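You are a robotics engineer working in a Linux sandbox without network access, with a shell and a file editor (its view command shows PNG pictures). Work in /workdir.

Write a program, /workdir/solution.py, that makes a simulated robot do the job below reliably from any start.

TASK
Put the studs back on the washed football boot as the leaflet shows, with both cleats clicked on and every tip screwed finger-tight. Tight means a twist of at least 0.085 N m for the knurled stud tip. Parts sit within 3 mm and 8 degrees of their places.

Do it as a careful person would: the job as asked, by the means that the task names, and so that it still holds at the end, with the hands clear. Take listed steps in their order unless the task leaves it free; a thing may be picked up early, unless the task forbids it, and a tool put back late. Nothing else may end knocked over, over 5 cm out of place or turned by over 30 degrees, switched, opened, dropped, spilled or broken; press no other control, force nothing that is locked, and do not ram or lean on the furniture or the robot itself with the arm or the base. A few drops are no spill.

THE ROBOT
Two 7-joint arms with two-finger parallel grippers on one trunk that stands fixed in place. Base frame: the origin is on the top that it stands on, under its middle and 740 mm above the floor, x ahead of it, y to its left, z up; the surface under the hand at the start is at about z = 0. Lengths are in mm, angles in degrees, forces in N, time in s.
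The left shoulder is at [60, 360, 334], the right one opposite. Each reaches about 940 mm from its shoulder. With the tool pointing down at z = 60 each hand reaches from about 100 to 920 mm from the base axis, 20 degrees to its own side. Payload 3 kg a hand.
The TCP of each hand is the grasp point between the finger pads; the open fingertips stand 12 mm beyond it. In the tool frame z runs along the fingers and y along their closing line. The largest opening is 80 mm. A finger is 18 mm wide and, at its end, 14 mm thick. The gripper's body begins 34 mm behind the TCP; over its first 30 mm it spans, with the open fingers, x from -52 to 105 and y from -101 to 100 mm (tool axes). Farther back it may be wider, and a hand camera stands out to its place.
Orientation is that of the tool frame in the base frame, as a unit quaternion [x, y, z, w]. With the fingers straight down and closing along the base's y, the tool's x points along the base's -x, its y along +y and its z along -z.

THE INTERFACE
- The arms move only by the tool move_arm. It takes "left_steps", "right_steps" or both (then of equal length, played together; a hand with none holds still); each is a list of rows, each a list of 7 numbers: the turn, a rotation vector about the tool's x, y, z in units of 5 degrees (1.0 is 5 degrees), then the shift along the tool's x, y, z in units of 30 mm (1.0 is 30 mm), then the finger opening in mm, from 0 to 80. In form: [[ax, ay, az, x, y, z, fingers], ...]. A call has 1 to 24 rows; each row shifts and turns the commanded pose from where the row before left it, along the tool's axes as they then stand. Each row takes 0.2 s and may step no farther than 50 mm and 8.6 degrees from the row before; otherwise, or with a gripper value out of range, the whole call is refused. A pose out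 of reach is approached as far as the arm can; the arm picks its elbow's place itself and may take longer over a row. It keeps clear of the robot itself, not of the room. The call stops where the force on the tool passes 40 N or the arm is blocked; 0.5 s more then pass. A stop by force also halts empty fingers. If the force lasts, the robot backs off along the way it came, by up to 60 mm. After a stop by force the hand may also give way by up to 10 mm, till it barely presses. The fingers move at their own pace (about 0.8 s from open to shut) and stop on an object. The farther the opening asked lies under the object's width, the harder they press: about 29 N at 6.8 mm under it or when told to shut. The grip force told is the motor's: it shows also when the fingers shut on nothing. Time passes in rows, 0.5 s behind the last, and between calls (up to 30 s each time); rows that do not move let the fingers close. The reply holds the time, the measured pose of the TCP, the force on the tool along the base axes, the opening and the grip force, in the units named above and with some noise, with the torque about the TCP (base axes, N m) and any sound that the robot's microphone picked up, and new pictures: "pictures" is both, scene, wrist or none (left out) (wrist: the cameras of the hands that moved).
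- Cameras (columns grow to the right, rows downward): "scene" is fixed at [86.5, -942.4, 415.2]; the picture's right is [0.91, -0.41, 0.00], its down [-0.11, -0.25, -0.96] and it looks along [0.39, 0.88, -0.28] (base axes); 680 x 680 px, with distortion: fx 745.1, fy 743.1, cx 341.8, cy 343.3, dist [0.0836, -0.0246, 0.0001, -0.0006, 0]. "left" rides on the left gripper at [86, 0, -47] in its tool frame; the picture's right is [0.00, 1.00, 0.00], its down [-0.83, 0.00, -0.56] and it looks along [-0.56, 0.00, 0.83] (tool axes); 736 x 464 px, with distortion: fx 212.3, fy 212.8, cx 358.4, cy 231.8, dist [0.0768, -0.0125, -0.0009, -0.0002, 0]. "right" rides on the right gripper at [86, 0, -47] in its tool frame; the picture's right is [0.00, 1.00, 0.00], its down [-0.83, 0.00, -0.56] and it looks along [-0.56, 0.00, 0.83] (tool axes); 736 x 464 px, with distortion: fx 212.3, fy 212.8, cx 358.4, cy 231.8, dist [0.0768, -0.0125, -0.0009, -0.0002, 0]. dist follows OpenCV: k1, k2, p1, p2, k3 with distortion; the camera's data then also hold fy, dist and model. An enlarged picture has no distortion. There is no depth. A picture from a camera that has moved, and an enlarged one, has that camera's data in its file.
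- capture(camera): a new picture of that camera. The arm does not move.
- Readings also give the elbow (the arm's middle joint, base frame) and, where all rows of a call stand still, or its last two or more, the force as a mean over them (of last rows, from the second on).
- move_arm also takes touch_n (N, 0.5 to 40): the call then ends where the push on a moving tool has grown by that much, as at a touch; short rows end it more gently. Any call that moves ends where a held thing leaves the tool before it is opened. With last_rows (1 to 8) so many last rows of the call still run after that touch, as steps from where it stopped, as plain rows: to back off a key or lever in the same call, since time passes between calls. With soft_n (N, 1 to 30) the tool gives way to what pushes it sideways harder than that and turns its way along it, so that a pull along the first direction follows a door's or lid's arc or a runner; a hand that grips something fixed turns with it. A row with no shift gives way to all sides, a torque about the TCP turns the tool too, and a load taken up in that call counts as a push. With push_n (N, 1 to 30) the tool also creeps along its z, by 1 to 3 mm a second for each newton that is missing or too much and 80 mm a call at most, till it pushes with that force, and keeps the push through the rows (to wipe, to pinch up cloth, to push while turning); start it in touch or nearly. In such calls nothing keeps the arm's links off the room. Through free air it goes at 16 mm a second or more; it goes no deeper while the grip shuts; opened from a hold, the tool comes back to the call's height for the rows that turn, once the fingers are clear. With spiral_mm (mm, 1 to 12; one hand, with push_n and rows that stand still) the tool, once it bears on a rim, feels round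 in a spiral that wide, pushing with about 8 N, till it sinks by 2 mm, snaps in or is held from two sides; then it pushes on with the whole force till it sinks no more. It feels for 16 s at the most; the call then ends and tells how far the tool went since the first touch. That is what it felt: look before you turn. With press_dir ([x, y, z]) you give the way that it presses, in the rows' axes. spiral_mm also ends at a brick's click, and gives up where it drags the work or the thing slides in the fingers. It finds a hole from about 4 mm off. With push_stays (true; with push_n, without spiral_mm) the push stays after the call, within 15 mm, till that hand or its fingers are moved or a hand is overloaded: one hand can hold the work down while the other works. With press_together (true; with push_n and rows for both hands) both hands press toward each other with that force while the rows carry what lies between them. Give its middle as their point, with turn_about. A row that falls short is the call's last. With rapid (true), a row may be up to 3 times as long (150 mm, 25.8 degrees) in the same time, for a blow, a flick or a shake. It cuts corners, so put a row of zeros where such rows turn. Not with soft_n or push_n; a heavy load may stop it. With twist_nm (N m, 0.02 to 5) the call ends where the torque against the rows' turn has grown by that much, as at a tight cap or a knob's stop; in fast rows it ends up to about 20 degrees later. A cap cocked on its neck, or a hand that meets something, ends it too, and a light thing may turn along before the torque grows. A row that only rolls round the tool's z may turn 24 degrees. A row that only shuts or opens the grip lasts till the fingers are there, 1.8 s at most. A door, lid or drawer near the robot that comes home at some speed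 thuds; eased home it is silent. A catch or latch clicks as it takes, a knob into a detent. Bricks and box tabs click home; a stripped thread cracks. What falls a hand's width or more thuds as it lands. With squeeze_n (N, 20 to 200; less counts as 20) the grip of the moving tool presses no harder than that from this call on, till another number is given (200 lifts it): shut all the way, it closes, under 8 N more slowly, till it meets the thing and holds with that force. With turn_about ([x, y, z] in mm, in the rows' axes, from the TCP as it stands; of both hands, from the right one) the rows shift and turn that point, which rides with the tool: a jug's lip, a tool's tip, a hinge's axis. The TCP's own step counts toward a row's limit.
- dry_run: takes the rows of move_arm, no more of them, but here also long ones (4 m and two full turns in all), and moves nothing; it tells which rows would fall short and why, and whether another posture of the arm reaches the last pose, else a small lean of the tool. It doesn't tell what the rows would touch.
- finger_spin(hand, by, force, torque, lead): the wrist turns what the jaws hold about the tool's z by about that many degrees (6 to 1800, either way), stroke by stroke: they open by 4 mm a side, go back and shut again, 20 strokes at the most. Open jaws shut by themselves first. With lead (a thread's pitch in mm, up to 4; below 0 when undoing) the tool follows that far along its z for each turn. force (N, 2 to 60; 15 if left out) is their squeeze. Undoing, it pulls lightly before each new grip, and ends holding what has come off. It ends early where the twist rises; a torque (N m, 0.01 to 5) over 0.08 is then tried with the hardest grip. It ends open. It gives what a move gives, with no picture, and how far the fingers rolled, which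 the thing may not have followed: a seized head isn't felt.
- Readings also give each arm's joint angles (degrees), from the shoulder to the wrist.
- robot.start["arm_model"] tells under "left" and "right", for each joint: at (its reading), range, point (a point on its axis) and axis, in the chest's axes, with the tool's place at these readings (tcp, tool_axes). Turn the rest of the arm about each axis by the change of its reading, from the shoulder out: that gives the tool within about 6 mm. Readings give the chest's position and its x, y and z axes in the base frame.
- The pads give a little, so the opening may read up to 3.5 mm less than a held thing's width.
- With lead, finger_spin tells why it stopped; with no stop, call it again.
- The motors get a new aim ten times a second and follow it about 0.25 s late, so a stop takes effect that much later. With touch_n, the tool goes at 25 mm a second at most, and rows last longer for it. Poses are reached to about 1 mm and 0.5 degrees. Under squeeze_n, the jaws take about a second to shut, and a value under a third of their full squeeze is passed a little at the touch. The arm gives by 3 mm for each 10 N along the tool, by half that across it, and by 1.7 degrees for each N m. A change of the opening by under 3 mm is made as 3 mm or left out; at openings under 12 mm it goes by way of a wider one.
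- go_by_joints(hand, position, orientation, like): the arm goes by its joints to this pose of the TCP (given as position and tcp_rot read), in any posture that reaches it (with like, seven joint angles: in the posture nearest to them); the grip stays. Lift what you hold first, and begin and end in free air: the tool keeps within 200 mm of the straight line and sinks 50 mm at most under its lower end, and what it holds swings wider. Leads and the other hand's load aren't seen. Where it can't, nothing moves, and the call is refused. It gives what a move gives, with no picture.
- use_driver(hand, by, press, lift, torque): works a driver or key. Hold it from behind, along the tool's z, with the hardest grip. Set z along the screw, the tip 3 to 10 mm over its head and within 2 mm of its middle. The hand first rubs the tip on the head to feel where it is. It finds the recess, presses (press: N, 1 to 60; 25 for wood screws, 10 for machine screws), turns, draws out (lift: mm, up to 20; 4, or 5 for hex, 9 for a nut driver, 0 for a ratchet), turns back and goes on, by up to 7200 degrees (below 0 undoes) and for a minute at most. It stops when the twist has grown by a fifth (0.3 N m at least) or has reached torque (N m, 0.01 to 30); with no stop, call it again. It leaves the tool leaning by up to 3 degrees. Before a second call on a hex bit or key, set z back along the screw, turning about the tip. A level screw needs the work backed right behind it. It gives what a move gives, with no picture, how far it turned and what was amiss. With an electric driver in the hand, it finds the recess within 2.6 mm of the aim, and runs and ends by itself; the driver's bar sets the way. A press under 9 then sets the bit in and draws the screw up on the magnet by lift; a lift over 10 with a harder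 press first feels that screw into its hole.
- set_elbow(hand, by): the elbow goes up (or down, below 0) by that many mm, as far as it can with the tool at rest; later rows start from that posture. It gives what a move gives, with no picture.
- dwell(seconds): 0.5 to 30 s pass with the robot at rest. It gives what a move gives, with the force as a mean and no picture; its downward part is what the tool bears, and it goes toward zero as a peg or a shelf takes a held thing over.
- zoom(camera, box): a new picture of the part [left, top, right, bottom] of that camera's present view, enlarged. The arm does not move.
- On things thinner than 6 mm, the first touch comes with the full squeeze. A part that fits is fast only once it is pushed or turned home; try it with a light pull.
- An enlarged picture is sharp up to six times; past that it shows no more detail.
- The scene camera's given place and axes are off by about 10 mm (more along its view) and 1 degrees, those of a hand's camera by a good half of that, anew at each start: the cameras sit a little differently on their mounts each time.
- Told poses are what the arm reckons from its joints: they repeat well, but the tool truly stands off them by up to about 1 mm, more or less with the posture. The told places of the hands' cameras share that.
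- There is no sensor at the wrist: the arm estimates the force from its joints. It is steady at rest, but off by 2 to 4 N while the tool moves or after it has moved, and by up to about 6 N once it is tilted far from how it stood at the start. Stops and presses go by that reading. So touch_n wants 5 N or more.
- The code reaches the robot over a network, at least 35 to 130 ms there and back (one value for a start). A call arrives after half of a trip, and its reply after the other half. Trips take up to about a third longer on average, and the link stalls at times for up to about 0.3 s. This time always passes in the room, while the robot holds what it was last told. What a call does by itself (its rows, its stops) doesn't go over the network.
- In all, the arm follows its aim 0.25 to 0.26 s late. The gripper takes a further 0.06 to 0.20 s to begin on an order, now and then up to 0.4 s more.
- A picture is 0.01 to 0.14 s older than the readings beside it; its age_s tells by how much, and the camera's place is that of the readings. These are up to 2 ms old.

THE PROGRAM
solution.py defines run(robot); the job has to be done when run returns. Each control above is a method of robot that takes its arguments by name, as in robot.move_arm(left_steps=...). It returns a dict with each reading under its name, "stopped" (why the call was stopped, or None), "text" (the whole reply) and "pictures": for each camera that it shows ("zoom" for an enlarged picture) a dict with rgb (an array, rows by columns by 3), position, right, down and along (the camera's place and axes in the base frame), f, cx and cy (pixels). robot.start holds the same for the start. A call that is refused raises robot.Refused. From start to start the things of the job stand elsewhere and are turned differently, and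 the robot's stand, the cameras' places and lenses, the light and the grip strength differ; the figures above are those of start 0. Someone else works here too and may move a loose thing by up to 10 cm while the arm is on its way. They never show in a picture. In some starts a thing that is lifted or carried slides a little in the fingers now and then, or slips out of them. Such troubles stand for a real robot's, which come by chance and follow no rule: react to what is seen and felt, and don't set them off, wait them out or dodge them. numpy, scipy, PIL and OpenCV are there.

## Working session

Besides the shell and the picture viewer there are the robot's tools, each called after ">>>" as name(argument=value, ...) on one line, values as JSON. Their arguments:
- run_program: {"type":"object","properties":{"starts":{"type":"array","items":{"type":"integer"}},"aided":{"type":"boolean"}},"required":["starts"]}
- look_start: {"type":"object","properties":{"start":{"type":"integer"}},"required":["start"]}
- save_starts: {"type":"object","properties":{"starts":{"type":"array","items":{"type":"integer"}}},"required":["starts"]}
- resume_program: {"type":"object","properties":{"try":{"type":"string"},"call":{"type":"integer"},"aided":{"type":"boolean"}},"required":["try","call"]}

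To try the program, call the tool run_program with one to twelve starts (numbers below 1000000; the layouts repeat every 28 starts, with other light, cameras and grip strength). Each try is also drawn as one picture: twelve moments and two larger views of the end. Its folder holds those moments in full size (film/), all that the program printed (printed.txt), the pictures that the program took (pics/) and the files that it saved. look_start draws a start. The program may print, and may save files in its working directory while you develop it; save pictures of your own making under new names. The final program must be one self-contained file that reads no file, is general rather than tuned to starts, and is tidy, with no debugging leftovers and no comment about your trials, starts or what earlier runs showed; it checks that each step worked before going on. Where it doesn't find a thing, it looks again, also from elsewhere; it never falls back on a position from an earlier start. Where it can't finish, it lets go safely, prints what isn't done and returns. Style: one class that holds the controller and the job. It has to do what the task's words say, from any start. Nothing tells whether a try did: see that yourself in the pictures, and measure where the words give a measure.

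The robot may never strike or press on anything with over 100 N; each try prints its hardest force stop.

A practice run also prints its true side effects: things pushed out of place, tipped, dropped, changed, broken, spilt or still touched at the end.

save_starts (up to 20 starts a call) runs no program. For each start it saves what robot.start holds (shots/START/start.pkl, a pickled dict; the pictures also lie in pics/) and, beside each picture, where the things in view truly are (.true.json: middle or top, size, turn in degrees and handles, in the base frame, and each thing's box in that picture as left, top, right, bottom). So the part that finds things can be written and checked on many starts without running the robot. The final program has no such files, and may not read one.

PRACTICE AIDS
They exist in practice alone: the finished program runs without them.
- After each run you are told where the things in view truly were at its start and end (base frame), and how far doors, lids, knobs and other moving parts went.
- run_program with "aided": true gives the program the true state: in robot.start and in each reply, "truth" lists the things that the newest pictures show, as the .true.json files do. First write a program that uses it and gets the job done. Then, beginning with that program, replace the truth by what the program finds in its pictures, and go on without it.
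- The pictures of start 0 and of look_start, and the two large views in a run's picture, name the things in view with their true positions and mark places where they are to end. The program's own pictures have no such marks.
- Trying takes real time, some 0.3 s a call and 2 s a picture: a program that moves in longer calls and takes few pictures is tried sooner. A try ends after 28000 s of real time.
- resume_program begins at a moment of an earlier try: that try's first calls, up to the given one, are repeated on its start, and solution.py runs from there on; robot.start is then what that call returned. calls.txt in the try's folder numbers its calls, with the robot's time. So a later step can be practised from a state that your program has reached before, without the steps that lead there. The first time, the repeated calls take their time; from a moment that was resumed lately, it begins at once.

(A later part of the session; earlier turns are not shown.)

View /workdir/v/sc0.png

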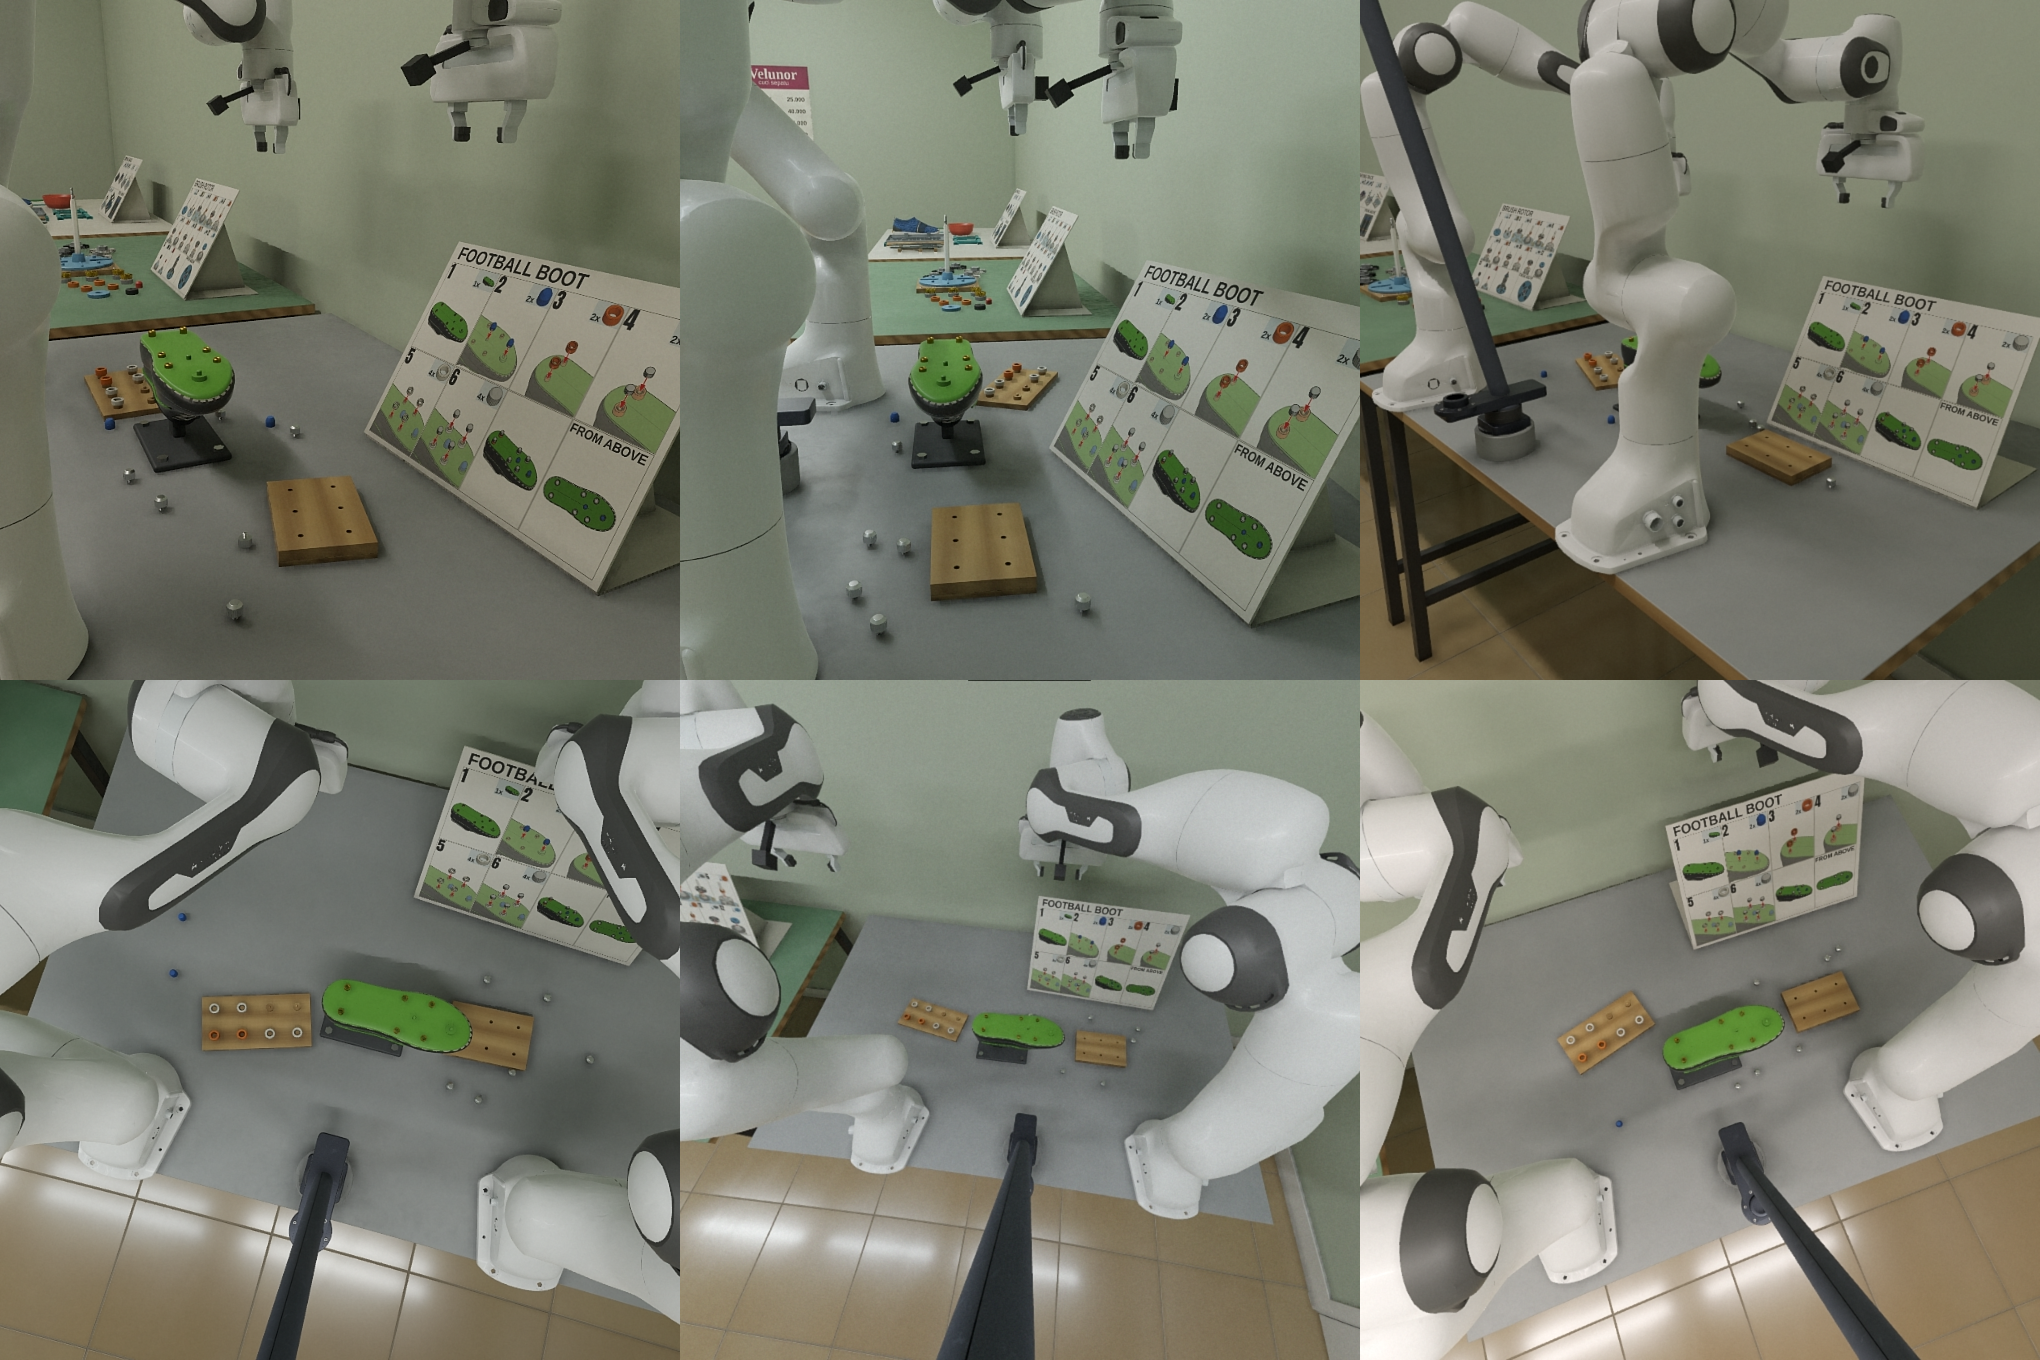

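View /workdir/v/sc1.png

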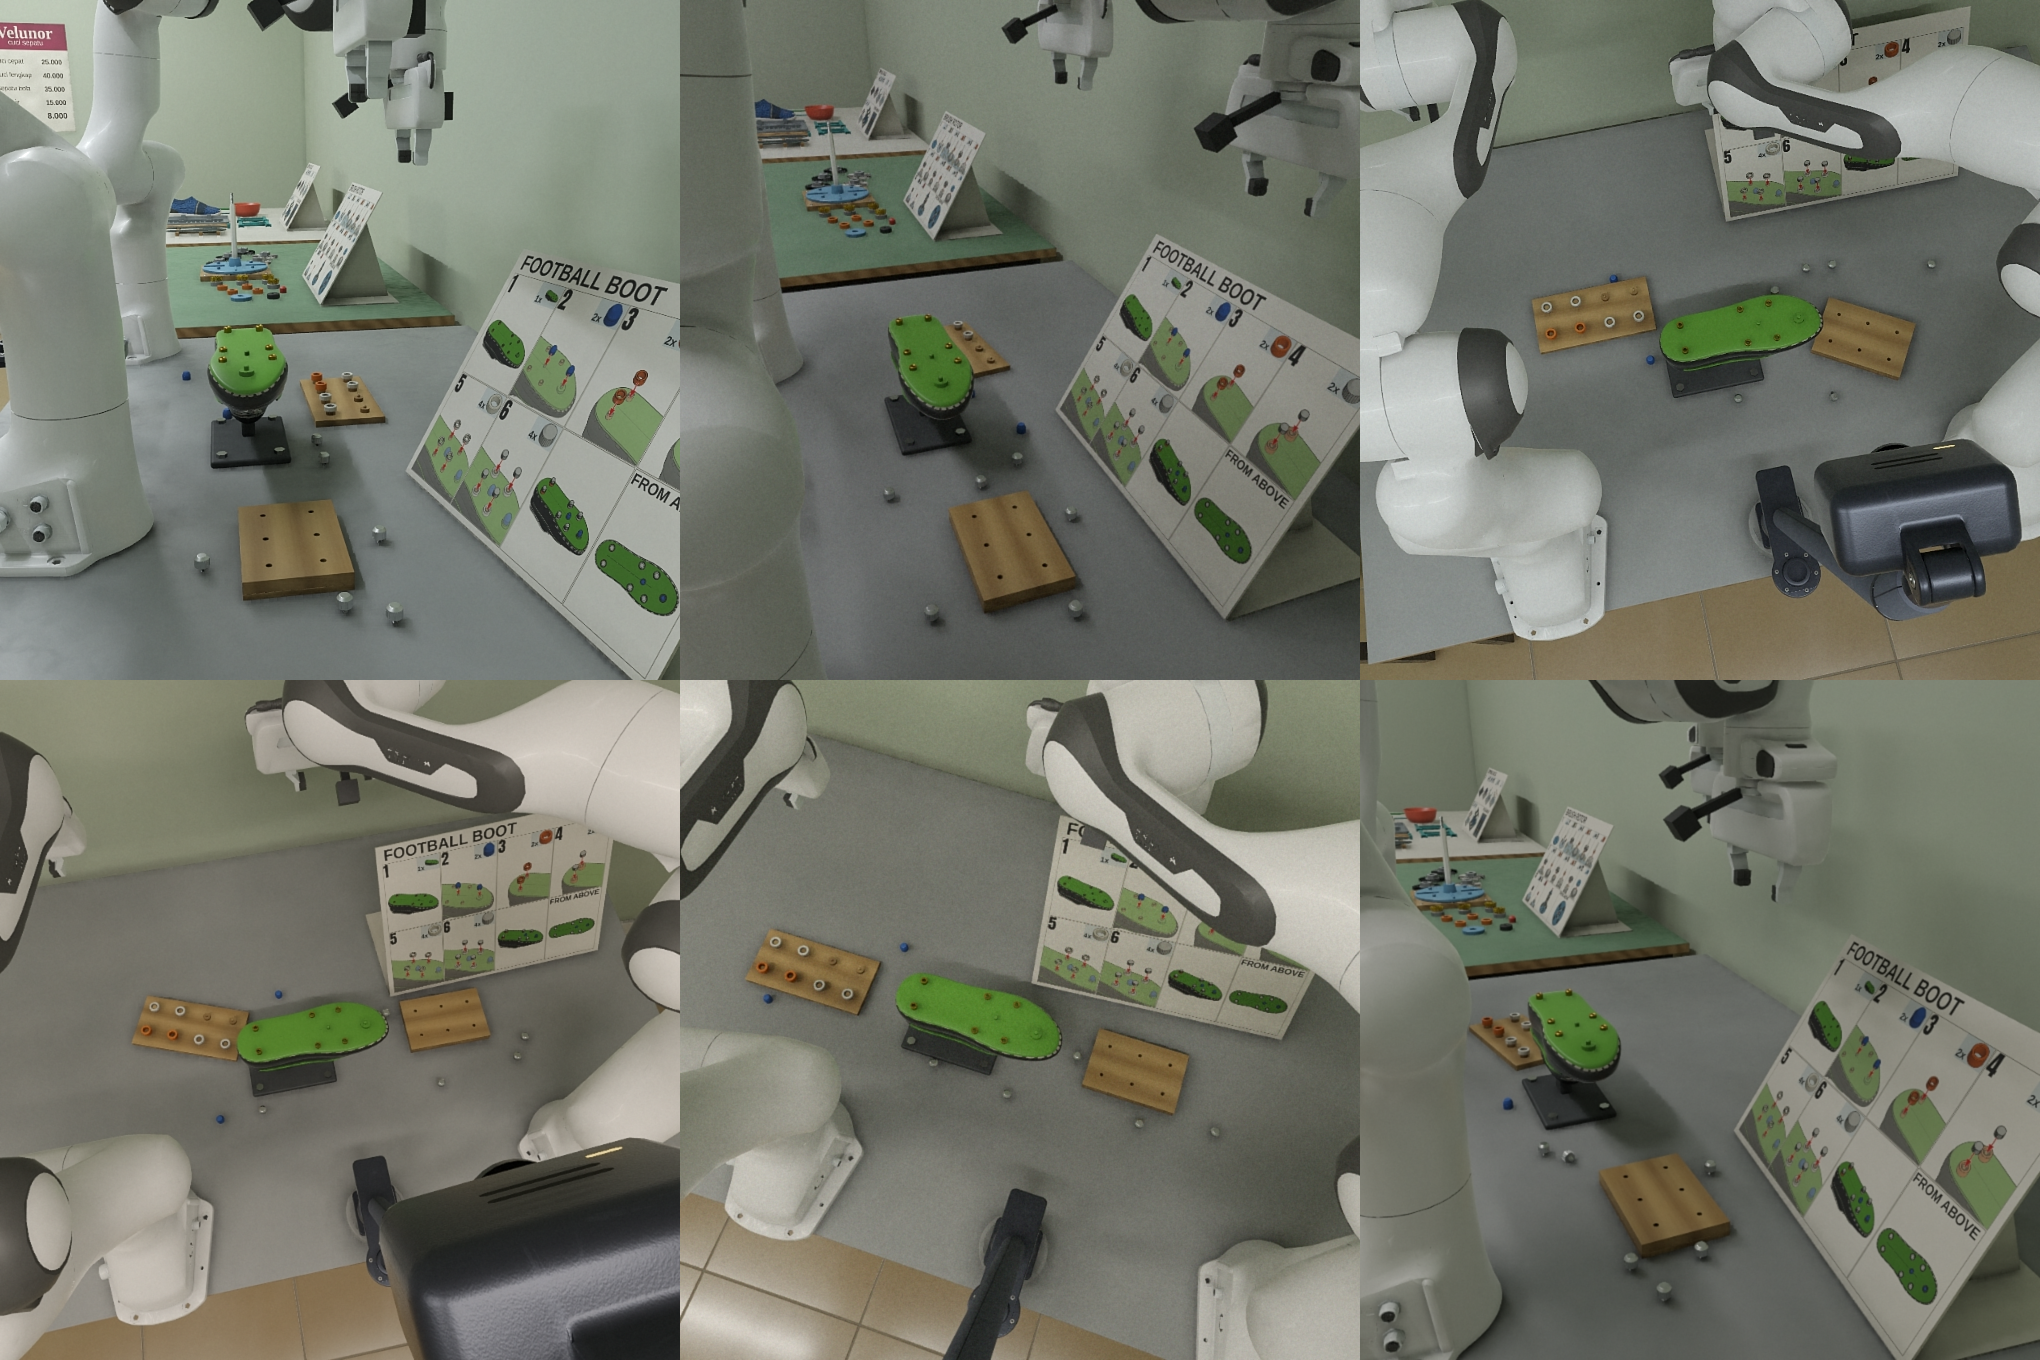

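>>> save_starts(starts=[14,15,16,17,18,19,20,21,22,23,24,25,26,27])

```text
shots/14: start.pkl, pics/000_scene.true.json, pics/000_right.true.json, pics/000_left.true.json
shots/15: start.pkl, pics/000_scene.true.json, pics/000_right.true.json, pics/000_left.true.json
shots/16: start.pkl, pics/000_scene.true.json, pics/000_right.true.json, pics/000_left.true.json
shots/17: start.pkl, pics/000_scene.true.json, pics/000_right.true.json, pics/000_left.true.json
shots/18: start.pkl, pics/000_scene.true.json, pics/000_right.true.json, pics/000_left.true.json
shots/19: start.pkl, pics/000_scene.true.json, pics/000_right.true.json, pics/000_left.true.json
shots/20: start.pkl, pics/000_scene.true.json, pics/000_right.true.json, pics/000_left.true.json
shots/21: start.pkl, pics/000_scene.true.json, pics/000_right.true.json, pics/000_left.true.json
shots/22: start.pkl, pics/000_scene.true.json, pics/000_right.true.json, pics/000_left.true.json
shots/23: start.pkl, pics/000_scene.true.json, pics/000_right.true.json, pics/000_left.true.json
shots/24: start.pkl, pics/000_scene.true.json, pics/000_right.true.json, pics/000_left.true.json
shots/25: start.pkl, pics/000_scene.true.json, pics/000_right.true.json, pics/000_left.true.json
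shots/26: start.pkl, pics/000_scene.true.json, pics/000_right.true.json, pics/000_left.true.json
shots/27: start.pkl, pics/000_scene.true.json, pics/000_right.true.json, pics/000_left.true.json
```

```bash
cd /workdir; python3 -c "
import json,pickle
for s in range(28):
    th={}
    for c in ['scene','left','right']:
        for t in json.load(open(f'shots/{s}/pics/000_{c}.true.json'))['things']:
            th[(t['name'],tuple(t['centre']))]=t
    d=pickle.load(open(f'shots/{s}/start.pkl','rb'))
    g=lambda n:[t for t in th.values() if n in t['name']]
    I=lambda v:[int(x) for x in v]
    print(s,'L',I(d['left_position']),'R',I(d['right_position']),'cam',I(d['pictures']['scene']['position']),'boot',[(I(t['centre']),t['yaw']) for t in g('football')],'leaf',[(I(t['centre'][:2]),t['yaw']) for t in g('leaflet')],'tiptilt',[t['tilt'] for t in g('tip')],'cleat',[t['tilt'] for t in g('cleat')], 'collar',set(t['tilt'] for t in g('collar')), set(t['name'] for t in th.values())-{'football boot','boot leaflet','knurled stud tip','blue cleat','white stud collar','orange stud collar','peg board','drilled block'} or '', I(d['chest position']), d['left_tcp_rot'][:2])
"
```

```text
0 L [554, 363, 383] R [638, -166, 413] cam [86, -942, 415] boot [] leaf [([644, -278], -85.0)] tiptilt [0, 0, 180, 0, 0, 0] cleat [0, 0] collar {0}  [0, 0, 333] [0.0, 1.0]
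1 L [378, 409, 456] R [483, 43, 414] cam [242, -850, 388] boot [([240, 50, 96], -90.0)] leaf [([532, -119], -74.0)] tiptilt [0, 0, 0, 0, 0, 0] cleat [0] collar {0}  [0, 0, 333] [0.001, 1.0]
2 L [537, 242, 353] R [550, -325, 420] cam [-527, -1111, 570] boot [] leaf [([513, -442], -89.0)] tiptilt [0, 0, 0, 0, 0] cleat [0, 0] collar {0}  [0, 0, 334] [-0.002, 1.0]
3 L [490, 196, 406] R [583, -226, 384] cam [81, -8, 1152] boot [([290, -50, 96], -90.0)] leaf [([627, -247], -94.0)] tiptilt [0, 0, 0, 0, 0, 0] cleat [0, 0] collar {0}  [0, 0, 334] [0.0, 1.0]
4 L [460, 508, 450] R [619, -10, 375] cam [-89, 8, 880] boot [([290, 50, 96], -90.0)] leaf [([595, -166], -94.0)] tiptilt [0, 0, 0, 0, 0, 0] cleat [0, 0] collar {0}  [0, 0, 333] [0.0, 1.0]
5 L [524, 266, 424] R [646, -227, 403] cam [18, 72, 1095] boot [] leaf [([589, -287], -91.0)] tiptilt [0, 0, 0, 0, 0, 0] cleat [0] collar {0}  [0, 0, 334] [0.004, 1.0]
6 L [482, -50, 369] R [360, -375, 441] cam [210, -1190, 415] boot [([240, -200, 96], -90.0)] leaf [] tiptilt [0, 0, 0, 0, 0, 0] cleat [0, 0] collar {0}  [0, 0, 334] [0.0, 1.0]
7 L [582, 269, 453] R [625, -190, 381] cam [135, -775, 553] boot [] leaf [([583, -150], -88.0)] tiptilt [0, 0, 0, 0, 0, 0] cleat [0, 0] collar {0}  [0, 0, 333] [0.001, 1.0]
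8 L [581, 338, 415] R [539, -59, 364] cam [-174, 116, 1442] boot [([290, 0, 96], -90.0)] leaf [([637, -238], -90.0)] tiptilt [0, 0, 0, 90, 0, 0] cleat [0, 0] collar {0}  [0, 0, 333] [0.0, 1.0]
9 L [449, 382, 446] R [516, -37, 460] cam [-114, 74, 1120] boot [([290, 50, 96], -90.0)] leaf [] tiptilt [0, 0, 0, 0, 0, 0] cleat [0, 0] collar {0}  [0, 0, 334] [0.0, 1.0]
10 L [389, 447, 403] R [483, 40, 426] cam [-36, -28, 1107] boot [([290, 150, 96], -90.0)] leaf [([528, -95], -86.0)] tiptilt [0, 0, 0, 0, 0, 0] cleat [0, 0] collar {0}  [0, 0, 333] [0.0, 1.0]
11 L [609, 163, 363] R [456, -252, 352] cam [42, -991, 526] boot [([290, -50, 96], -90.0)] leaf [([542, -401], -96.0)] tiptilt [90, 0, 0, 0, 0, 0] cleat [0, 0] collar {0}  [0, 0, 334] [0.0, 1.0]
12 L [409, 533, 398] R [481, 65, 378] cam [-3, 258, 1128] boot [([240, 100, 96], -90.0)] leaf [([587, -119], -93.0)] tiptilt [0, 0, 0, 0, 0, 0] cleat [0, 0] collar {0}  [0, 0, 334] [0.0, 1.0]
13 L [609, 161, 407] R [585, -241, 389] cam [66, -668, 801] boot [([290, -50, 96], -90.0)] leaf [([577, -222], -84.0)] tiptilt [0, 0, 0, 0, 0, 0] cleat [0] collar {0}  [0, 0, 334] [0.0, 1.0]
14 L [632, 130, 369] R [528, -379, 398] cam [-163, 32, 1381] boot [([290, -150, 96], -90.0)] leaf [([566, -318], -89.0)] tiptilt [0, 0, 0, 0, 0] cleat [0, 0] collar {0}  [0, 0, 333] [0.0, 1.0]
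15 L [548, 379, 400] R [483, -42, 417] cam [-92, -3, 877] boot [([290, -50, 96], -90.0)] leaf [([653, -259], -89.0)] tiptilt [0, 0, 0, 0] cleat [0, 0] collar {0}  [0, 0, 334] [-0.001, 1.0]
16 L [600, 259, 440] R [538, -169, 368] cam [175, -664, 837] boot [([290, 50, 96], -90.0)] leaf [([624, -182], -86.0)] tiptilt [0, 0, 180, 0, 0, 0] cleat [0, 0] collar {0}  [0, 0, 334] [0.0, 1.0]
17 L [644, 241, 365] R [497, -232, 402] cam [62, 739, 675] boot [([290, -50, 96], -90.0)] leaf [([620, -238], -103.0)] tiptilt [0, 0, 0, 0, 0] cleat [0, 0] collar {0}  [0, 0, 333] [0.0, 1.0]
18 L [578, 355, 427] R [527, -171, 403] cam [-115, 94, 1158] boot [([290, -50, 96], -90.0)] leaf [([581, -274], -82.0)] tiptilt [0, 0, 0, 0, 0, 0] cleat [0, 0] collar {0}  [0, 0, 333] [0.001, 1.0]
19 L [446, 363, 432] R [484, -3, 414] cam [-88, 9, 881] boot [([290, 50, 96], -90.0)] leaf [([542, -258], -79.0)] tiptilt [0, 0, 0, 0, 0, 0] cleat [0, 0] collar {0}  [0, 0, 333] [0.001, 1.0]
20 L [576, 227, 375] R [540, -230, 378] cam [-93, -4, 876] boot [([290, 0, 96], -90.0)] leaf [([637, -238], -89.0)] tiptilt [90, 0, 0] cleat [0] collar {0}  [0, 0, 334] [0.0, 1.0]
21 L [422, 456, 388] R [576, 19, 416] cam [-89, 12, 881] boot [([290, 150, 96], -90.0)] leaf [([541, -180], -86.0)] tiptilt [0, 0] cleat [0] collar {0}  [0, 0, 333] [0.0, 1.0]
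22 L [504, 229, 447] R [503, -168, 447] cam [-21, 693, 749] boot [([290, -50, 96], -90.0)] leaf [([629, -248], -99.0)] tiptilt [0, 0, 0, 0, 0] cleat [0] collar {0}  [0, 0, 334] [0.0, 1.0]
23 L [538, 361, 375] R [555, -226, 379] cam [-141, -16, 1132] boot [([240, -100, 96], -90.0)] leaf [([514, -338], -96.0)] tiptilt [0, 0, 0] cleat [0, 0] collar {0}  [0, 0, 334] [0.0, 1.0]
24 L [525, 254, 372] R [640, -140, 394] cam [-88, 2, 881] boot [] leaf [([510, -399], -83.0)] tiptilt [90, 0, 0, 0, 0, 0] cleat [0, 0] collar {0}  [0, 0, 334] [-0.001, 1.0]
25 L [514, 91, 401] R [592, -334, 445] cam [-100, -14, 873] boot [] leaf [([511, -423], -92.0)] tiptilt [0, 0] cleat [0, 0] collar {0}  [0, 0, 334] [0.0, 1.0]
26 L [492, 387, 386] R [551, -41, 362] cam [-86, -3, 882] boot [([190, 0, 96], -90.0)] leaf [([511, -215], -97.0)] tiptilt [90, 0, 0, 0, 0, 0] cleat [0, 0] collar {0}  [0, 0, 334] [0.0, 1.0]
27 L [470, 243, 389] R [586, -153, 424] cam [77, -908, 376] boot [([290, -50, 96], -90.0)] leaf [([593, -263], -96.0)] tiptilt [0, 0, 0, 0, 0, 0] cleat [0, 0] collar {0}  [0, 0, 334] [0.0, 1.0]
```

```bash
cd /workdir
cat > lib0.py <<'EOF'
import numpy as np, cv2, pickle, math
from scipy.spatial.transform import Rotation as Rot

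def down(yaw=0, tilt=0, roll=0):
    R = np.diag([-1., 1, -1])
    return Rot.from_euler('z', yaw, degrees=True).as_matrix() @ R @ Rot.from_euler('y', tilt, degrees=True).as_matrix()@ Rot.from_euler('x', roll, degrees=True).as_matrix()

class B:
    def __init__(s, robot):
        s.r = robot; s.last = robot.start; s.n = 0
        s.w = {'left': 80., 'right': 80.}
    def pose(s, h):
        return np.array(s.last[h+'_position'], float), Rot.from_quat(s.last[h+'_tcp_rot']).as_matrix()
    def rows(s, h, p, R, w, step=45, astep=8):
        p0, R0 = s.pose(h)
        p = np.array(p, float)
        rv = Rot.from_matrix(R0.T @ R).as_rotvec()
        n = max(1, math.ceil(np.linalg.norm(p-p0)/step), math.ceil(np.degrees(np.linalg.norm(rv))/astep))
        out = []; Rk = R0
        for k in range(n):
            d = Rk.T @ (p-p0)/n
            out.append([*(np.degrees(rv)/n/5), *(d/30), w])
            Rk = Rk @ Rot.from_rotvec(rv/n).as_matrix()
        return [[float(x) for x in r] for r in out]
    def go(s, h, p, R=None, w=None, step=45, **kw):
        if R is None: R = s.pose(h)[1]
        if w is not None: s.w[h] = w
        rows = s.rows(h, p, R, s.w[h], step)
        for i in range(0, len(rows), 24):
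            s.last = s.r.move_arm(**{h+'_steps': rows[i:i+24]}, **kw)
        p1, R1 = s.pose(h)
        print('go', h, np.round(p,1), 'got', p1, 'ang', round(np.degrees(Rot.from_matrix(R1.T@R).magnitude()),2), s.last['stopped'], 'F', s.last[h+'_ft_force'], 'w', s.last[h+'_width'], 't', s.last['clock'])
        return s.last
    def zoom(s, cam, box, name):
        r = s.r.zoom(camera=cam, box=[int(b) for b in box])
        pic = r['pictures']['zoom']
        cv2.imwrite(name+'.png', pic['rgb'][..., ::-1]); pickle.dump(pic, open(name+'.pkl', 'wb'))
        return pic
    def cap(s, cam, name):
        r = s.r.capture(camera=cam)
        pic = r['pictures'][cam]
        cv2.imwrite(name+'.png', pic['rgb'][..., ::-1]); pickle.dump(pic, open(name+'.pkl', 'wb'))
        return pic

def proj(pic, P):
    d = np.array(P, float) - pic['position']
    z = d @ pic['along']; x = d @ pic['right']/z; y = d @ pic['down']/z
    k = pic.get('dist')
    if k is not None:
        r2 = x*x+y*y; g = 1+k[0]*r2+k[1]*r2*r2
        x, y = x*g, y*g
    return np.array([pic['cx']+pic['f']*x, pic['cy']+pic.get('fy', pic['f'])*y])
EOF
cat lib0.py > solution.py; cat >> solution.py <<'EOF'

def run(robot):
    b = B(robot)
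    pic = b.zoom('scene', [370, 230, 680, 600], 'leaf')
    print({k: (v if k != 'rgb' else v.shape) for k, v in pic.items()})
    b.go('left', [450, 450, 400], down(0))
    b.go('right', [400, -100, 330], down(0))
    b.go('right', [350, 0, 250], down(0))
    print(b.last['text'])
    pic = b.cap('right', 'boot')
    b.go('right', [380, -40, 200], down(0))
    pic = b.cap('right', 'boot2')
    u = proj(pic, [290, -60, 145])
    pic = b.zoom('right', [u[0]-150, u[1]-100, u[0]+150, u[1]+100], 'boot2z')
    print({k: (v if k != 'rgb' else v.shape) for k, v in pic.items()})
    b.go('right', [330, -60, 200], down(0))
    pic = b.cap('right', 'boot3')
    u = proj(pic, [290, -60, 145])
    pic = b.zoom('right', [u[0]-150, u[1]-100, u[0]+150, u[1]+100], 'boot3z')
    b.go('right', [330, -60, 300], down(0))
    b.go('right', [330, -284, 300], down(0))
    b.go('right', [330, -284, 70], down(0))
    pic = b.cap('right', 'tip')
    for i, P in enumerate([[293, -284, 8], [250, -392, 8]]):
        u = proj(pic, P)
        p2 = b.zoom('right', [u[0]-45, u[1]-45, u[0]+45, u[1]+45], 'tipz%d' % i)
        print({k: (v if k != 'rgb' else v.shape) for k, v in p2.items()})
    b.go('left', [300, 250, 300], down(0))
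    b.go('left', [300, 250, 80], down(0))
    pic = b.cap('left', 'col')
    u = proj(pic, [255, 220, 20])
    p2 = b.zoom('left', [u[0]-150, u[1]-100, u[0]+150, u[1]+100], 'colz')
    u = proj(pic, [212, 94, 7])
    p2 = b.zoom('left', [u[0]-45, u[1]-45, u[0]+45, u[1]+45], 'cleatz')
    print(b.last.get('truth'))
EOF
```

```text
(no output)
```

>>> run_program(starts=[0], aided=true)

```text
start 0: the program crashed; ended at 7 s after 8 calls; force stops 0; side effects: none; picture: runs/004_start0/film.png
truly, at the start (base frame, mm): orange stud collar middle [228.0, 296.0, 21.0], turned -89.0 degrees; orange stud collar middle [229.0, 246.0, 21.0], turned -89.0 degrees; white stud collar middle [230.0, 197.0, 20.0], turned -89.0 degrees; white stud collar middle [231.0, 147.0, 20.0], turned -89.0 degrees; white stud collar middle [278.0, 298.0, 20.0], turned -89.0 degrees; white stud collar middle [279.0, 248.0, 20.0], turned -89.0 degrees; blue cleat middle [423.0, 10.0, 7.0], turned -38.0 degrees; blue cleat middle [212.0, 94.0, 7.0], turned 157.0 degrees; knurled stud tip middle [442.0, -40.0, 8.0], turned 111.0 degrees; knurled stud tip middle [209.0, -88.0, 8.0], turned 74.0 degrees; knurled stud tip middle [293.0, -284.0, 8.0], turned -156.0 degrees; knurled stud tip middle [364.0, 63.0, 8.0], turned -22.0 degrees; knurled stud tip middle [230.0, -172.0, 8.0], turned 124.0 degrees; knurled stud tip middle [250.0, -392.0, 8.0], turned 78.0 degrees; boot leaflet middle [644.0, -278.0, 133.0], turned -85.0 degrees
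truly, at the end (base frame, mm): orange stud collar middle [228.0, 296.0, 21.0], turned -89.0 degrees; orange stud collar middle [229.0, 246.0, 21.0], turned -89.0 degrees; white stud collar middle [230.0, 197.0, 20.0], turned -89.0 degrees; white stud collar middle [231.0, 147.0, 20.0], turned -89.0 degrees; white stud collar middle [278.0, 298.0, 20.0], turned -89.0 degrees; white stud collar middle [279.0, 248.0, 20.0], turned -89.0 degrees; blue cleat middle [423.0, 10.0, 7.0], turned -38.0 degrees; blue cleat middle [212.0, 94.0, 7.0], turned 157.0 degrees; knurled stud tip middle [442.0, -40.0, 8.0], turned 111.0 degrees; knurled stud tip middle [209.0, -88.0, 8.0], turned 74.0 degrees; knurled stud tip middle [293.0, -284.0, 8.0], turned -156.0 degrees; knurled stud tip middle [364.0, 63.0, 8.0], turned -22.0 degrees; knurled stud tip middle [230.0, -172.0, 8.0], turned 124.0 degrees; knurled stud tip middle [250.0, -392.0, 8.0], turned 78.0 degrees; football boot middle [290.0, -50.0, 96.0], turned -90.0 degrees; drilled block middle [379.0, -274.0, 9.0], turned -105.0 degrees
{'position': array([  86.5, -942.4,  415.2]), 'right': array([ 0.9131, -0.4077,  0.    ]), 'down': array([-0.113 , -0.2531, -0.9608]), 'along': array([ 0.3917,  0.8773, -0.2772]), 'f': 1375.4, 'cx': 51.3, 'cy': 209.2, 'age_s': 0.055, 'rgb': (680, 680, 3)}
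go left [450 450 400] got [450.1 450.  400.1] ang 0.11 None F [1.1, -0.2, 0.0] w 80.0 t 1.7
go right [ 400 -100  330] got [ 400.5 -101.   329.4] ang 0.16 None F [1.6, -0.3, 1.8] w 80.0 t 3.7
go right [350   0 250] got [349.6   0.7 250.8] ang 0.2 None F [0.3, 1.4, 0.7] w 80.0 t 5.2
clock: 5.2
left_position: [449.7, 450.4, 399.8]
left_tcp_rot: [0.0, 1.0, 0.0, 0.001]
left_ft_force: [0.8, 0.5, 0.2]
left_moment: [0.03, -0.1, 0.05]
left_width: 80.0
left_grasp_force: 0.0
left_joint angles: [-4.2, -28.8, -7.6, 137.1, -3.8, 71.5, -9.6]
left_elbow: [-21.0, 365.1, 649.9]
right_position: [349.6, 0.7, 250.8]
right_tcp_rot: [0.001, 1.0, -0.001, -0.001]
right_ft_force: [0.3, 1.4, 0.7]
right_moment: [-0.11, 0.0, -0.08]
right_width: 80.0
right_grasp_force: 0.0
right_joint angles: [26.1, -8.9, 25.1, 140.8, 5.0, 47.5, 47.6]
right_elbow: [67.2, -318.1, 657.9]
right joints allow a turn about the tool's z of: [70.0, -260.0]
chest position: [0.2, 0.1, 333.9]
chest axes: [[1.0, 0.0001, 0.0], [-0.0001, 1.0, 0.0], [0.0, 0.0, 1.0]]
go right [380 -40 200] got [380.7 -40.4 199.4] ang 0.41 None F [-0.2, -0.7, 1.4] w 80.0 t 6.3
Traceback (most recent call last):
  File "solution.py", line 66, in run
    pic = b.zoom('right', [u[0]-150, u[1]-100, u[0]+150, u[1]+100], 'boot2z')
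  File "solution.py", line 35, in zoom
    r = s.r.zoom(camera=cam, box=[int(b) for b in box])
Refused: -31 is not a number from 0 to 464
```

```bash
cd /workdir; ls runs/004_start0 runs/004_start0/pics; cat runs/004_start0/calls.txt
```

```text
runs/004_start0:
boot.pkl
boot.png
boot2.pkl
boot2.png
calls.txt
film
film.png
leaf.pkl
leaf.png
pics
printed.txt
solution.py

runs/004_start0/pics:
000_left.json
000_left.png
000_right.json
000_right.png
000_scene.json
000_scene.png
001_zoom.json
001_zoom.png
006_right.json
006_right.png
008_right.json
008_right.png
1 0.2 s zoom
2 1.7 s move_arm
3 3.7 s move_arm
4 5.2 s move_arm
5 5.3 s capture
6 6.3 s move_arm
7 6.3 s capture
```

View /workdir/runs/004_start0/leaf.png

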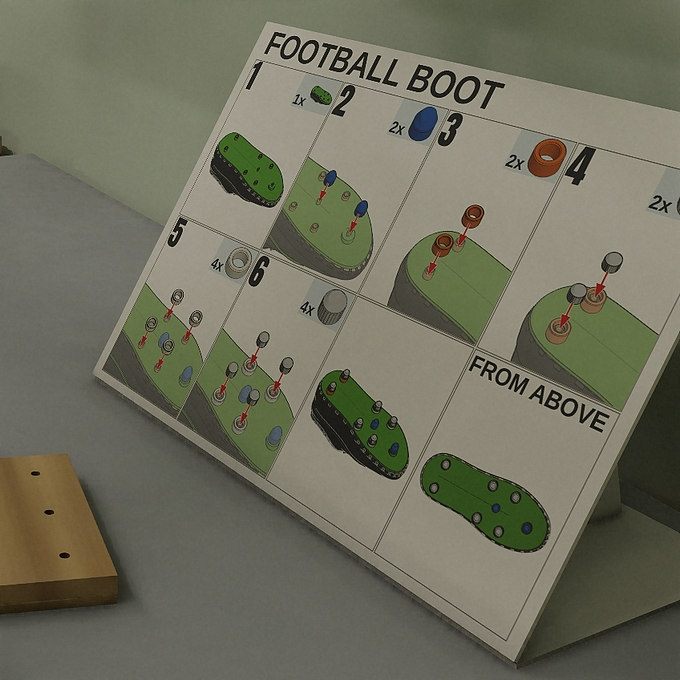

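```bash
cd /workdir
python3 - <<'EOF'
s=open('lib0.py').read()
s=s.replace("        r = s.r.zoom(camera=cam, box=[int(b) for b in box])","        W, H = (680, 680) if cam == 'scene' else (736, 464)\n        box = np.clip(box, 0, [W, H, W, H])\n        r = s.r.zoom(camera=cam, box=[int(b) for b in box])")
open('lib0.py','w').write(s)
EOF
cat lib0.py > solution.py; cat >> solution.py <<'EOF'

def run(robot):
    b = B(robot)
    def zz(cam, pic, P, a, c, name):
        u = proj(pic, P)
        p2 = b.zoom(cam, [u[0]-a, u[1]-c, u[0]+a, u[1]+c], name)
        print(name, u, {k: (v if k != 'rgb' else v.shape) for k, v in p2.items()})
    b.go('left', [450, 450, 400], down(0))
    b.go('right', [400, -100, 330], down(0))
    b.go('right', [310, -50, 220], down(0))
    pic = b.cap('right', 'boot2')
    b.go('right', [300, -115, 185], down(0))
    pic = b.cap('right', 'boot3')
    zz('right', pic, [290, -115, 145], 120, 80, 'boot3z')
    zz('right', pic, [290, -140, 145], 45, 45, 'boot3z2')
    zz('right', pic, [290, -95, 145], 45, 45, 'boot3z3')
    b.go('right', [330, -60, 300], down(0))
    b.go('right', [300, -284, 300], down(0))
    b.go('right', [300, -284, 50], down(0))
    pic = b.cap('right', 'tip')
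    zz('right', pic, [293, -284, 8], 45, 45, 'tipz0')
    b.go('right', [270, -392, 50], down(0))
    pic = b.cap('right', 'tip1')
    zz('right', pic, [250, -392, 8], 45, 45, 'tipz1')
    b.go('right', [330, -300, 300], down(0))
    b.go('left', [260, 250, 300], down(0))
    b.go('left', [260, 250, 70], down(0))
    pic = b.cap('left', 'col')
    zz('left', pic, [255, 220, 20], 150, 100, 'colz')
    zz('left', pic, [229, 246, 20], 45, 45, 'colz1')
    zz('left', pic, [230, 197, 20], 45, 45, 'colz2')
    zz('left', pic, [212, 94, 7], 45, 45, 'cleatz')
    print(b.last.get('truth'))
EOF
```

```text
(no output)
```

>>> run_program(starts=[0], aided=true)

```text
start 0: the program ran to its end; ended at 19 s after 25 calls; force stops 0; side effects: none; picture: runs/005_start0/film.png
truly, at the start (base frame, mm): orange stud collar middle [228.0, 296.0, 21.0], turned -89.0 degrees; orange stud collar middle [229.0, 246.0, 21.0], turned -89.0 degrees; white stud collar middle [230.0, 197.0, 20.0], turned -89.0 degrees; white stud collar middle [231.0, 147.0, 20.0], turned -89.0 degrees; white stud collar middle [278.0, 298.0, 20.0], turned -89.0 degrees; white stud collar middle [279.0, 248.0, 20.0], turned -89.0 degrees; blue cleat middle [423.0, 10.0, 7.0], turned -38.0 degrees; blue cleat middle [212.0, 94.0, 7.0], turned 157.0 degrees; knurled stud tip middle [442.0, -40.0, 8.0], turned 111.0 degrees; knurled stud tip middle [209.0, -88.0, 8.0], turned 74.0 degrees; knurled stud tip middle [293.0, -284.0, 8.0], turned -156.0 degrees; knurled stud tip middle [364.0, 63.0, 8.0], turned -22.0 degrees; knurled stud tip middle [230.0, -172.0, 8.0], turned 124.0 degrees; knurled stud tip middle [250.0, -392.0, 8.0], turned 78.0 degrees; boot leaflet middle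 [644.0, -278.0, 133.0], turned -85.0 degrees
truly, at the end (base frame, mm): orange stud collar middle [228.0, 296.0, 21.0], turned -89.0 degrees; orange stud collar middle [229.0, 246.0, 21.0], turned -89.0 degrees; white stud collar middle [230.0, 197.0, 20.0], turned -89.0 degrees; white stud collar middle [231.0, 147.0, 20.0], turned -89.0 degrees; white stud collar middle [278.0, 298.0, 20.0], turned -89.0 degrees; white stud collar middle [279.0, 248.0, 20.0], turned -89.0 degrees; blue cleat middle [423.0, 10.0, 7.0], turned -38.0 degrees; blue cleat middle [212.0, 94.0, 7.0], turned 157.0 degrees; knurled stud tip middle [442.0, -40.0, 8.0], turned 111.0 degrees; knurled stud tip middle [209.0, -88.0, 8.0], turned 74.0 degrees; knurled stud tip middle [293.0, -284.0, 8.0], turned -156.0 degrees; knurled stud tip middle [364.0, 63.0, 8.0], turned -22.0 degrees; knurled stud tip middle [230.0, -172.0, 8.0], turned 124.0 degrees; knurled stud tip middle [250.0, -392.0, 8.0], turned 78.0 degrees; peg board middle [254.0, 222.0, 10.0], turned -89.0 degrees; drilled block middle [379.0, -274.0, 9.0], turned -105.0 degrees
: array([174.6, 249.5, 279.6]), 'right': array([0.0022, 1.    , 0.0042]), 'down': array([ 0.8319, -0.0041,  0.5549]), 'along': array([ 0.5549,  0.0023, -0.8319]), 'f': 1134.8, 'cx': 1082.3, 'cy': 778.1, 'age_s': 0.038, 'rgb': (461, 736, 3)}
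[{'name': 'orange stud collar', 'centre': [228.0, 296.0, 21.0], 'size': [18.0, 17.0, 10.0], 'yaw': -89.0, 'tilt': 0, 'foot_top_z': [16.0, 26.0]}, {'name': 'orange stud collar', 'centre': [229.0, 246.0, 21.0], 'size': [18.0, 17.0, 10.0], 'yaw': -89.0, 'tilt': 0, 'foot_top_z': [16.0, 26.0]}, {'name': 'white stud collar', 'centre': [230.0, 197.0, 20.0], 'size': [18.0, 17.0, 7.0], 'yaw': -89.0, 'tilt': 0, 'foot_top_z': [16.0, 23.0]}, {'name': 'white stud collar', 'centre': [231.0, 147.0, 20.0], 'size': [18.0, 17.0, 7.0], 'yaw': -89.0, 'tilt': 0, 'foot_top_z': [16.0, 23.0]}, {'name': 'white stud collar', 'centre': [278.0, 298.0, 20.0], 'size': [18.0, 17.0, 7.0], 'yaw': -89.0, 'tilt': 0, 'foot_top_z': [16.0, 23.0]}, {'name': 'white stud collar', 'centre': [279.0, 248.0, 20.0], 'size': [18.0, 17.0, 7.0], 'yaw': -89.0, 'tilt': 0, 'foot_top_z': [16.0, 23.0]}, {'name': 'blue cleat', 'centre': [423.0, 10.0, 7.0], 'size': [14.0, 14.0, 14.0], 'yaw': -38.0, 'tilt': 0, 'foot_top_z': [0.0, 14.0]}, {'name': 'blue cleat', 'centre': [212.0, 94.0, 7.0], 'size': [14.0, 14.0, 14.0], 'yaw': 157.0, 'tilt': 0, 'foot_top_z': [0.0, 14.0]}, {'name': 'knurled stud tip', 'centre': [442.0, -40.0, 8.0], 'size': [14.0, 14.0, 16.0], 'yaw': 111.0, 'tilt': 0, 'foot_top_z': [0.0, 17.0]}, {'name': 'knurled stud tip', 'centre': [209.0, -88.0, 8.0], 'size': [14.0, 14.0, 16.0], 'yaw': 74.0, 'tilt': 0, 'foot_top_z': [0.0, 17.0]}, {'name': 'knurled stud tip', 'centre': [293.0, -284.0, 8.0], 'size': [14.0, 14.0, 16.0], 'yaw': -156.0, 'tilt': 180, 'foot_top_z': [0.0, 17.0]}, {'name': 'knurled stud tip', 'centre': [364.0, 63.0, 8.0], 'size': [14.0, 14.0, 16.0], 'yaw': -22.0, 'tilt': 0, 'foot_top_z': [0.0, 17.0]}, {'name': 'knurled stud tip', 'centre': [230.0, -172.0, 8.0], 'size': [14.0, 14.0, 16.0], 'yaw': 124.0, 'tilt':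 0, 'foot_top_z': [0.0, 17.0]}, {'name': 'knurled stud tip', 'centre': [250.0, -392.0, 8.0], 'size': [14.0, 14.0, 16.0], 'yaw': 78.0, 'tilt': 0, 'foot_top_z': [0.0, 17.0]}, {'name': 'peg board', 'centre': [254.0, 222.0, 10.0], 'size': [200.0, 100.0, 20.0], 'yaw': -89.0, 'tilt': 0, 'foot_top_z': [0.0, 20.0]}, {'name': 'drilled block', 'centre': [379.0, -274.0, 9.0], 'size': [150.0, 100.0, 18.0], 'yaw': -105.0, 'tilt': 0, 'foot_top_z': [0.0, 18.0]}]
```

```bash
cd /workdir; cat > mont.py <<'EOF'
import sys, cv2, numpy as np
out, cols, w = sys.argv[1], int(sys.argv[2]), int(sys.argv[3])
ims=[]
for f in sys.argv[4:]:
    im=cv2.imread(f); im=cv2.resize(im,(w,int(im.shape[0]*w/im.shape[1])),interpolation=cv2.INTER_AREA)
    cv2.putText(im,f.split('/')[-1][:-4],(4,14),0,0.45,(0,255,255),1); ims.append(im)
h=max(i.shape[0] for i in ims)
ims=[np.pad(i,((0,h-i.shape[0]),(0,0),(0,0))) for i in ims]
while len(ims)%cols: ims.append(np.zeros_like(ims[0]))
cv2.imwrite(out,np.vstack([np.hstack(ims[i:i+cols]) for i in range(0,len(ims),cols)]))
EOF
cd runs/005_start0; grep -E '^go' printed.txt; grep -E 'z[0-9]* ' printed.txt | sed -E "s/'position.*'f'/f/" | head; python3 ../../mont.py ../../v/a.png 2 736 boot2.png boot3.png boot3z.png col.png;  python3 ../../mont.py ../../v/b.png 3 480 boot3z2.png boot3z3.png tipz0.png tipz1.png colz1.png colz2.png cleatz.png tip.png colz.png
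```

```text
go left [450 450 400] got [449.4 450.6 400.2] ang 0.26 None F [0.4, -0.1, 0.2] w 80.0 t 1.5
go right [ 400 -100  330] got [ 399.4 -100.7  330.3] ang 0.16 None F [1.5, 1.1, 0.5] w 80.0 t 3.4
go right [310 -50 220] got [309.9 -50.1 219.3] ang 0.16 None F [-0.3, 1.1, -0.3] w 80.0 t 4.9
go right [ 300 -115  185] got [ 300.2 -115.   184.9] ang 0.74 None F [0.0, 0.4, -0.5] w 80.0 t 6.0
go right [330 -60 300] got [330.9 -59.7 300.1] ang 0.34 None F [0.5, 1.2, 1.0] w 80.0 t 7.8
go right [ 300 -284  300] got [ 300.  -282.8  299.8] ang 0.34 None F [0.6, 0.3, 0.3] w 80.0 t 9.6
go right [ 300 -284   50] got [ 299.7 -284.9  192.4] ang 0.2 None F [-1.6, -0.1, 0.3] w 80.0 t 11.9
go right [ 270 -392   50] got [ 299.6 -284.9  192.3] ang 0.26 None F [-1.1, 0.0, 0.8] w 80.0 t 12.9
go right [ 330 -300  300] got [ 330.  -300.3  300.1] ang 0.26 None F [0.1, -0.6, -0.8] w 80.0 t 14.3
go left [260 250 300] got [259.3 251.2 301. ] ang 0.11 None F [0.9, 0.5, 0.2] w 80.0 t 16.4
go left [260 250  70] got [260.5 249.1 231.8] ang 0.43 None F [0.5, 0.4, -0.8] w 80.0 t 18.0
boot3z [358.03152803 258.04594573] {f: 620.9, 'cx': 368.9, 'cy': 156.0, 'age_s': 0.028, 'rgb': (461, 736, 3)}
boot3z2 [311.39163545 258.08462424] {f: 1096.0, 'cx': 609.1, 'cy': 96.7, 'age_s': 0.038, 'rgb': (461, 736, 3)}
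boot3z3 [395.11537052 258.15114018] {f: 1096.0, 'cx': 181.3, 'cy': 96.7, 'age_s': 0.048, 'rgb': (461, 736, 3)}
tipz0 [359.33880182 173.27375273] {f: 1112.2, 'cx': 364.7, 'cy': 532.5, 'age_s': 0.052, 'rgb': (461, 736, 3)}
tipz1 [247.64541949 127.29375183] {f: 1132.8, 'cx': 939.1, 'cy': 766.1, 'age_s': 0.041, 'rgb': (461, 736, 3)}
colz [333.50217693 167.9813237 ] {f: 507.3, 'cx': 423.2, 'cy': 377.1, 'age_s': 0.028, 'rgb': (461, 736, 3)}
colz1 [354.57022556 144.93489468] {f: 1131.8, 'cx': 391.1, 'cy': 686.6, 'age_s': 0.028, 'rgb': (461, 736, 3)}
colz2 [311.7467017  145.74678728] {f: 1124.8, 'cx': 614.6, 'cy': 677.6, 'age_s': 0.038, 'rgb': (461, 736, 3)}
cleatz [218.13988226 124.01142263] {f: 1134.8, 'cx': 1082.3, 'cy': 778.1, 'age_s': 0.038, 'rgb': (461, 736, 3)}
```

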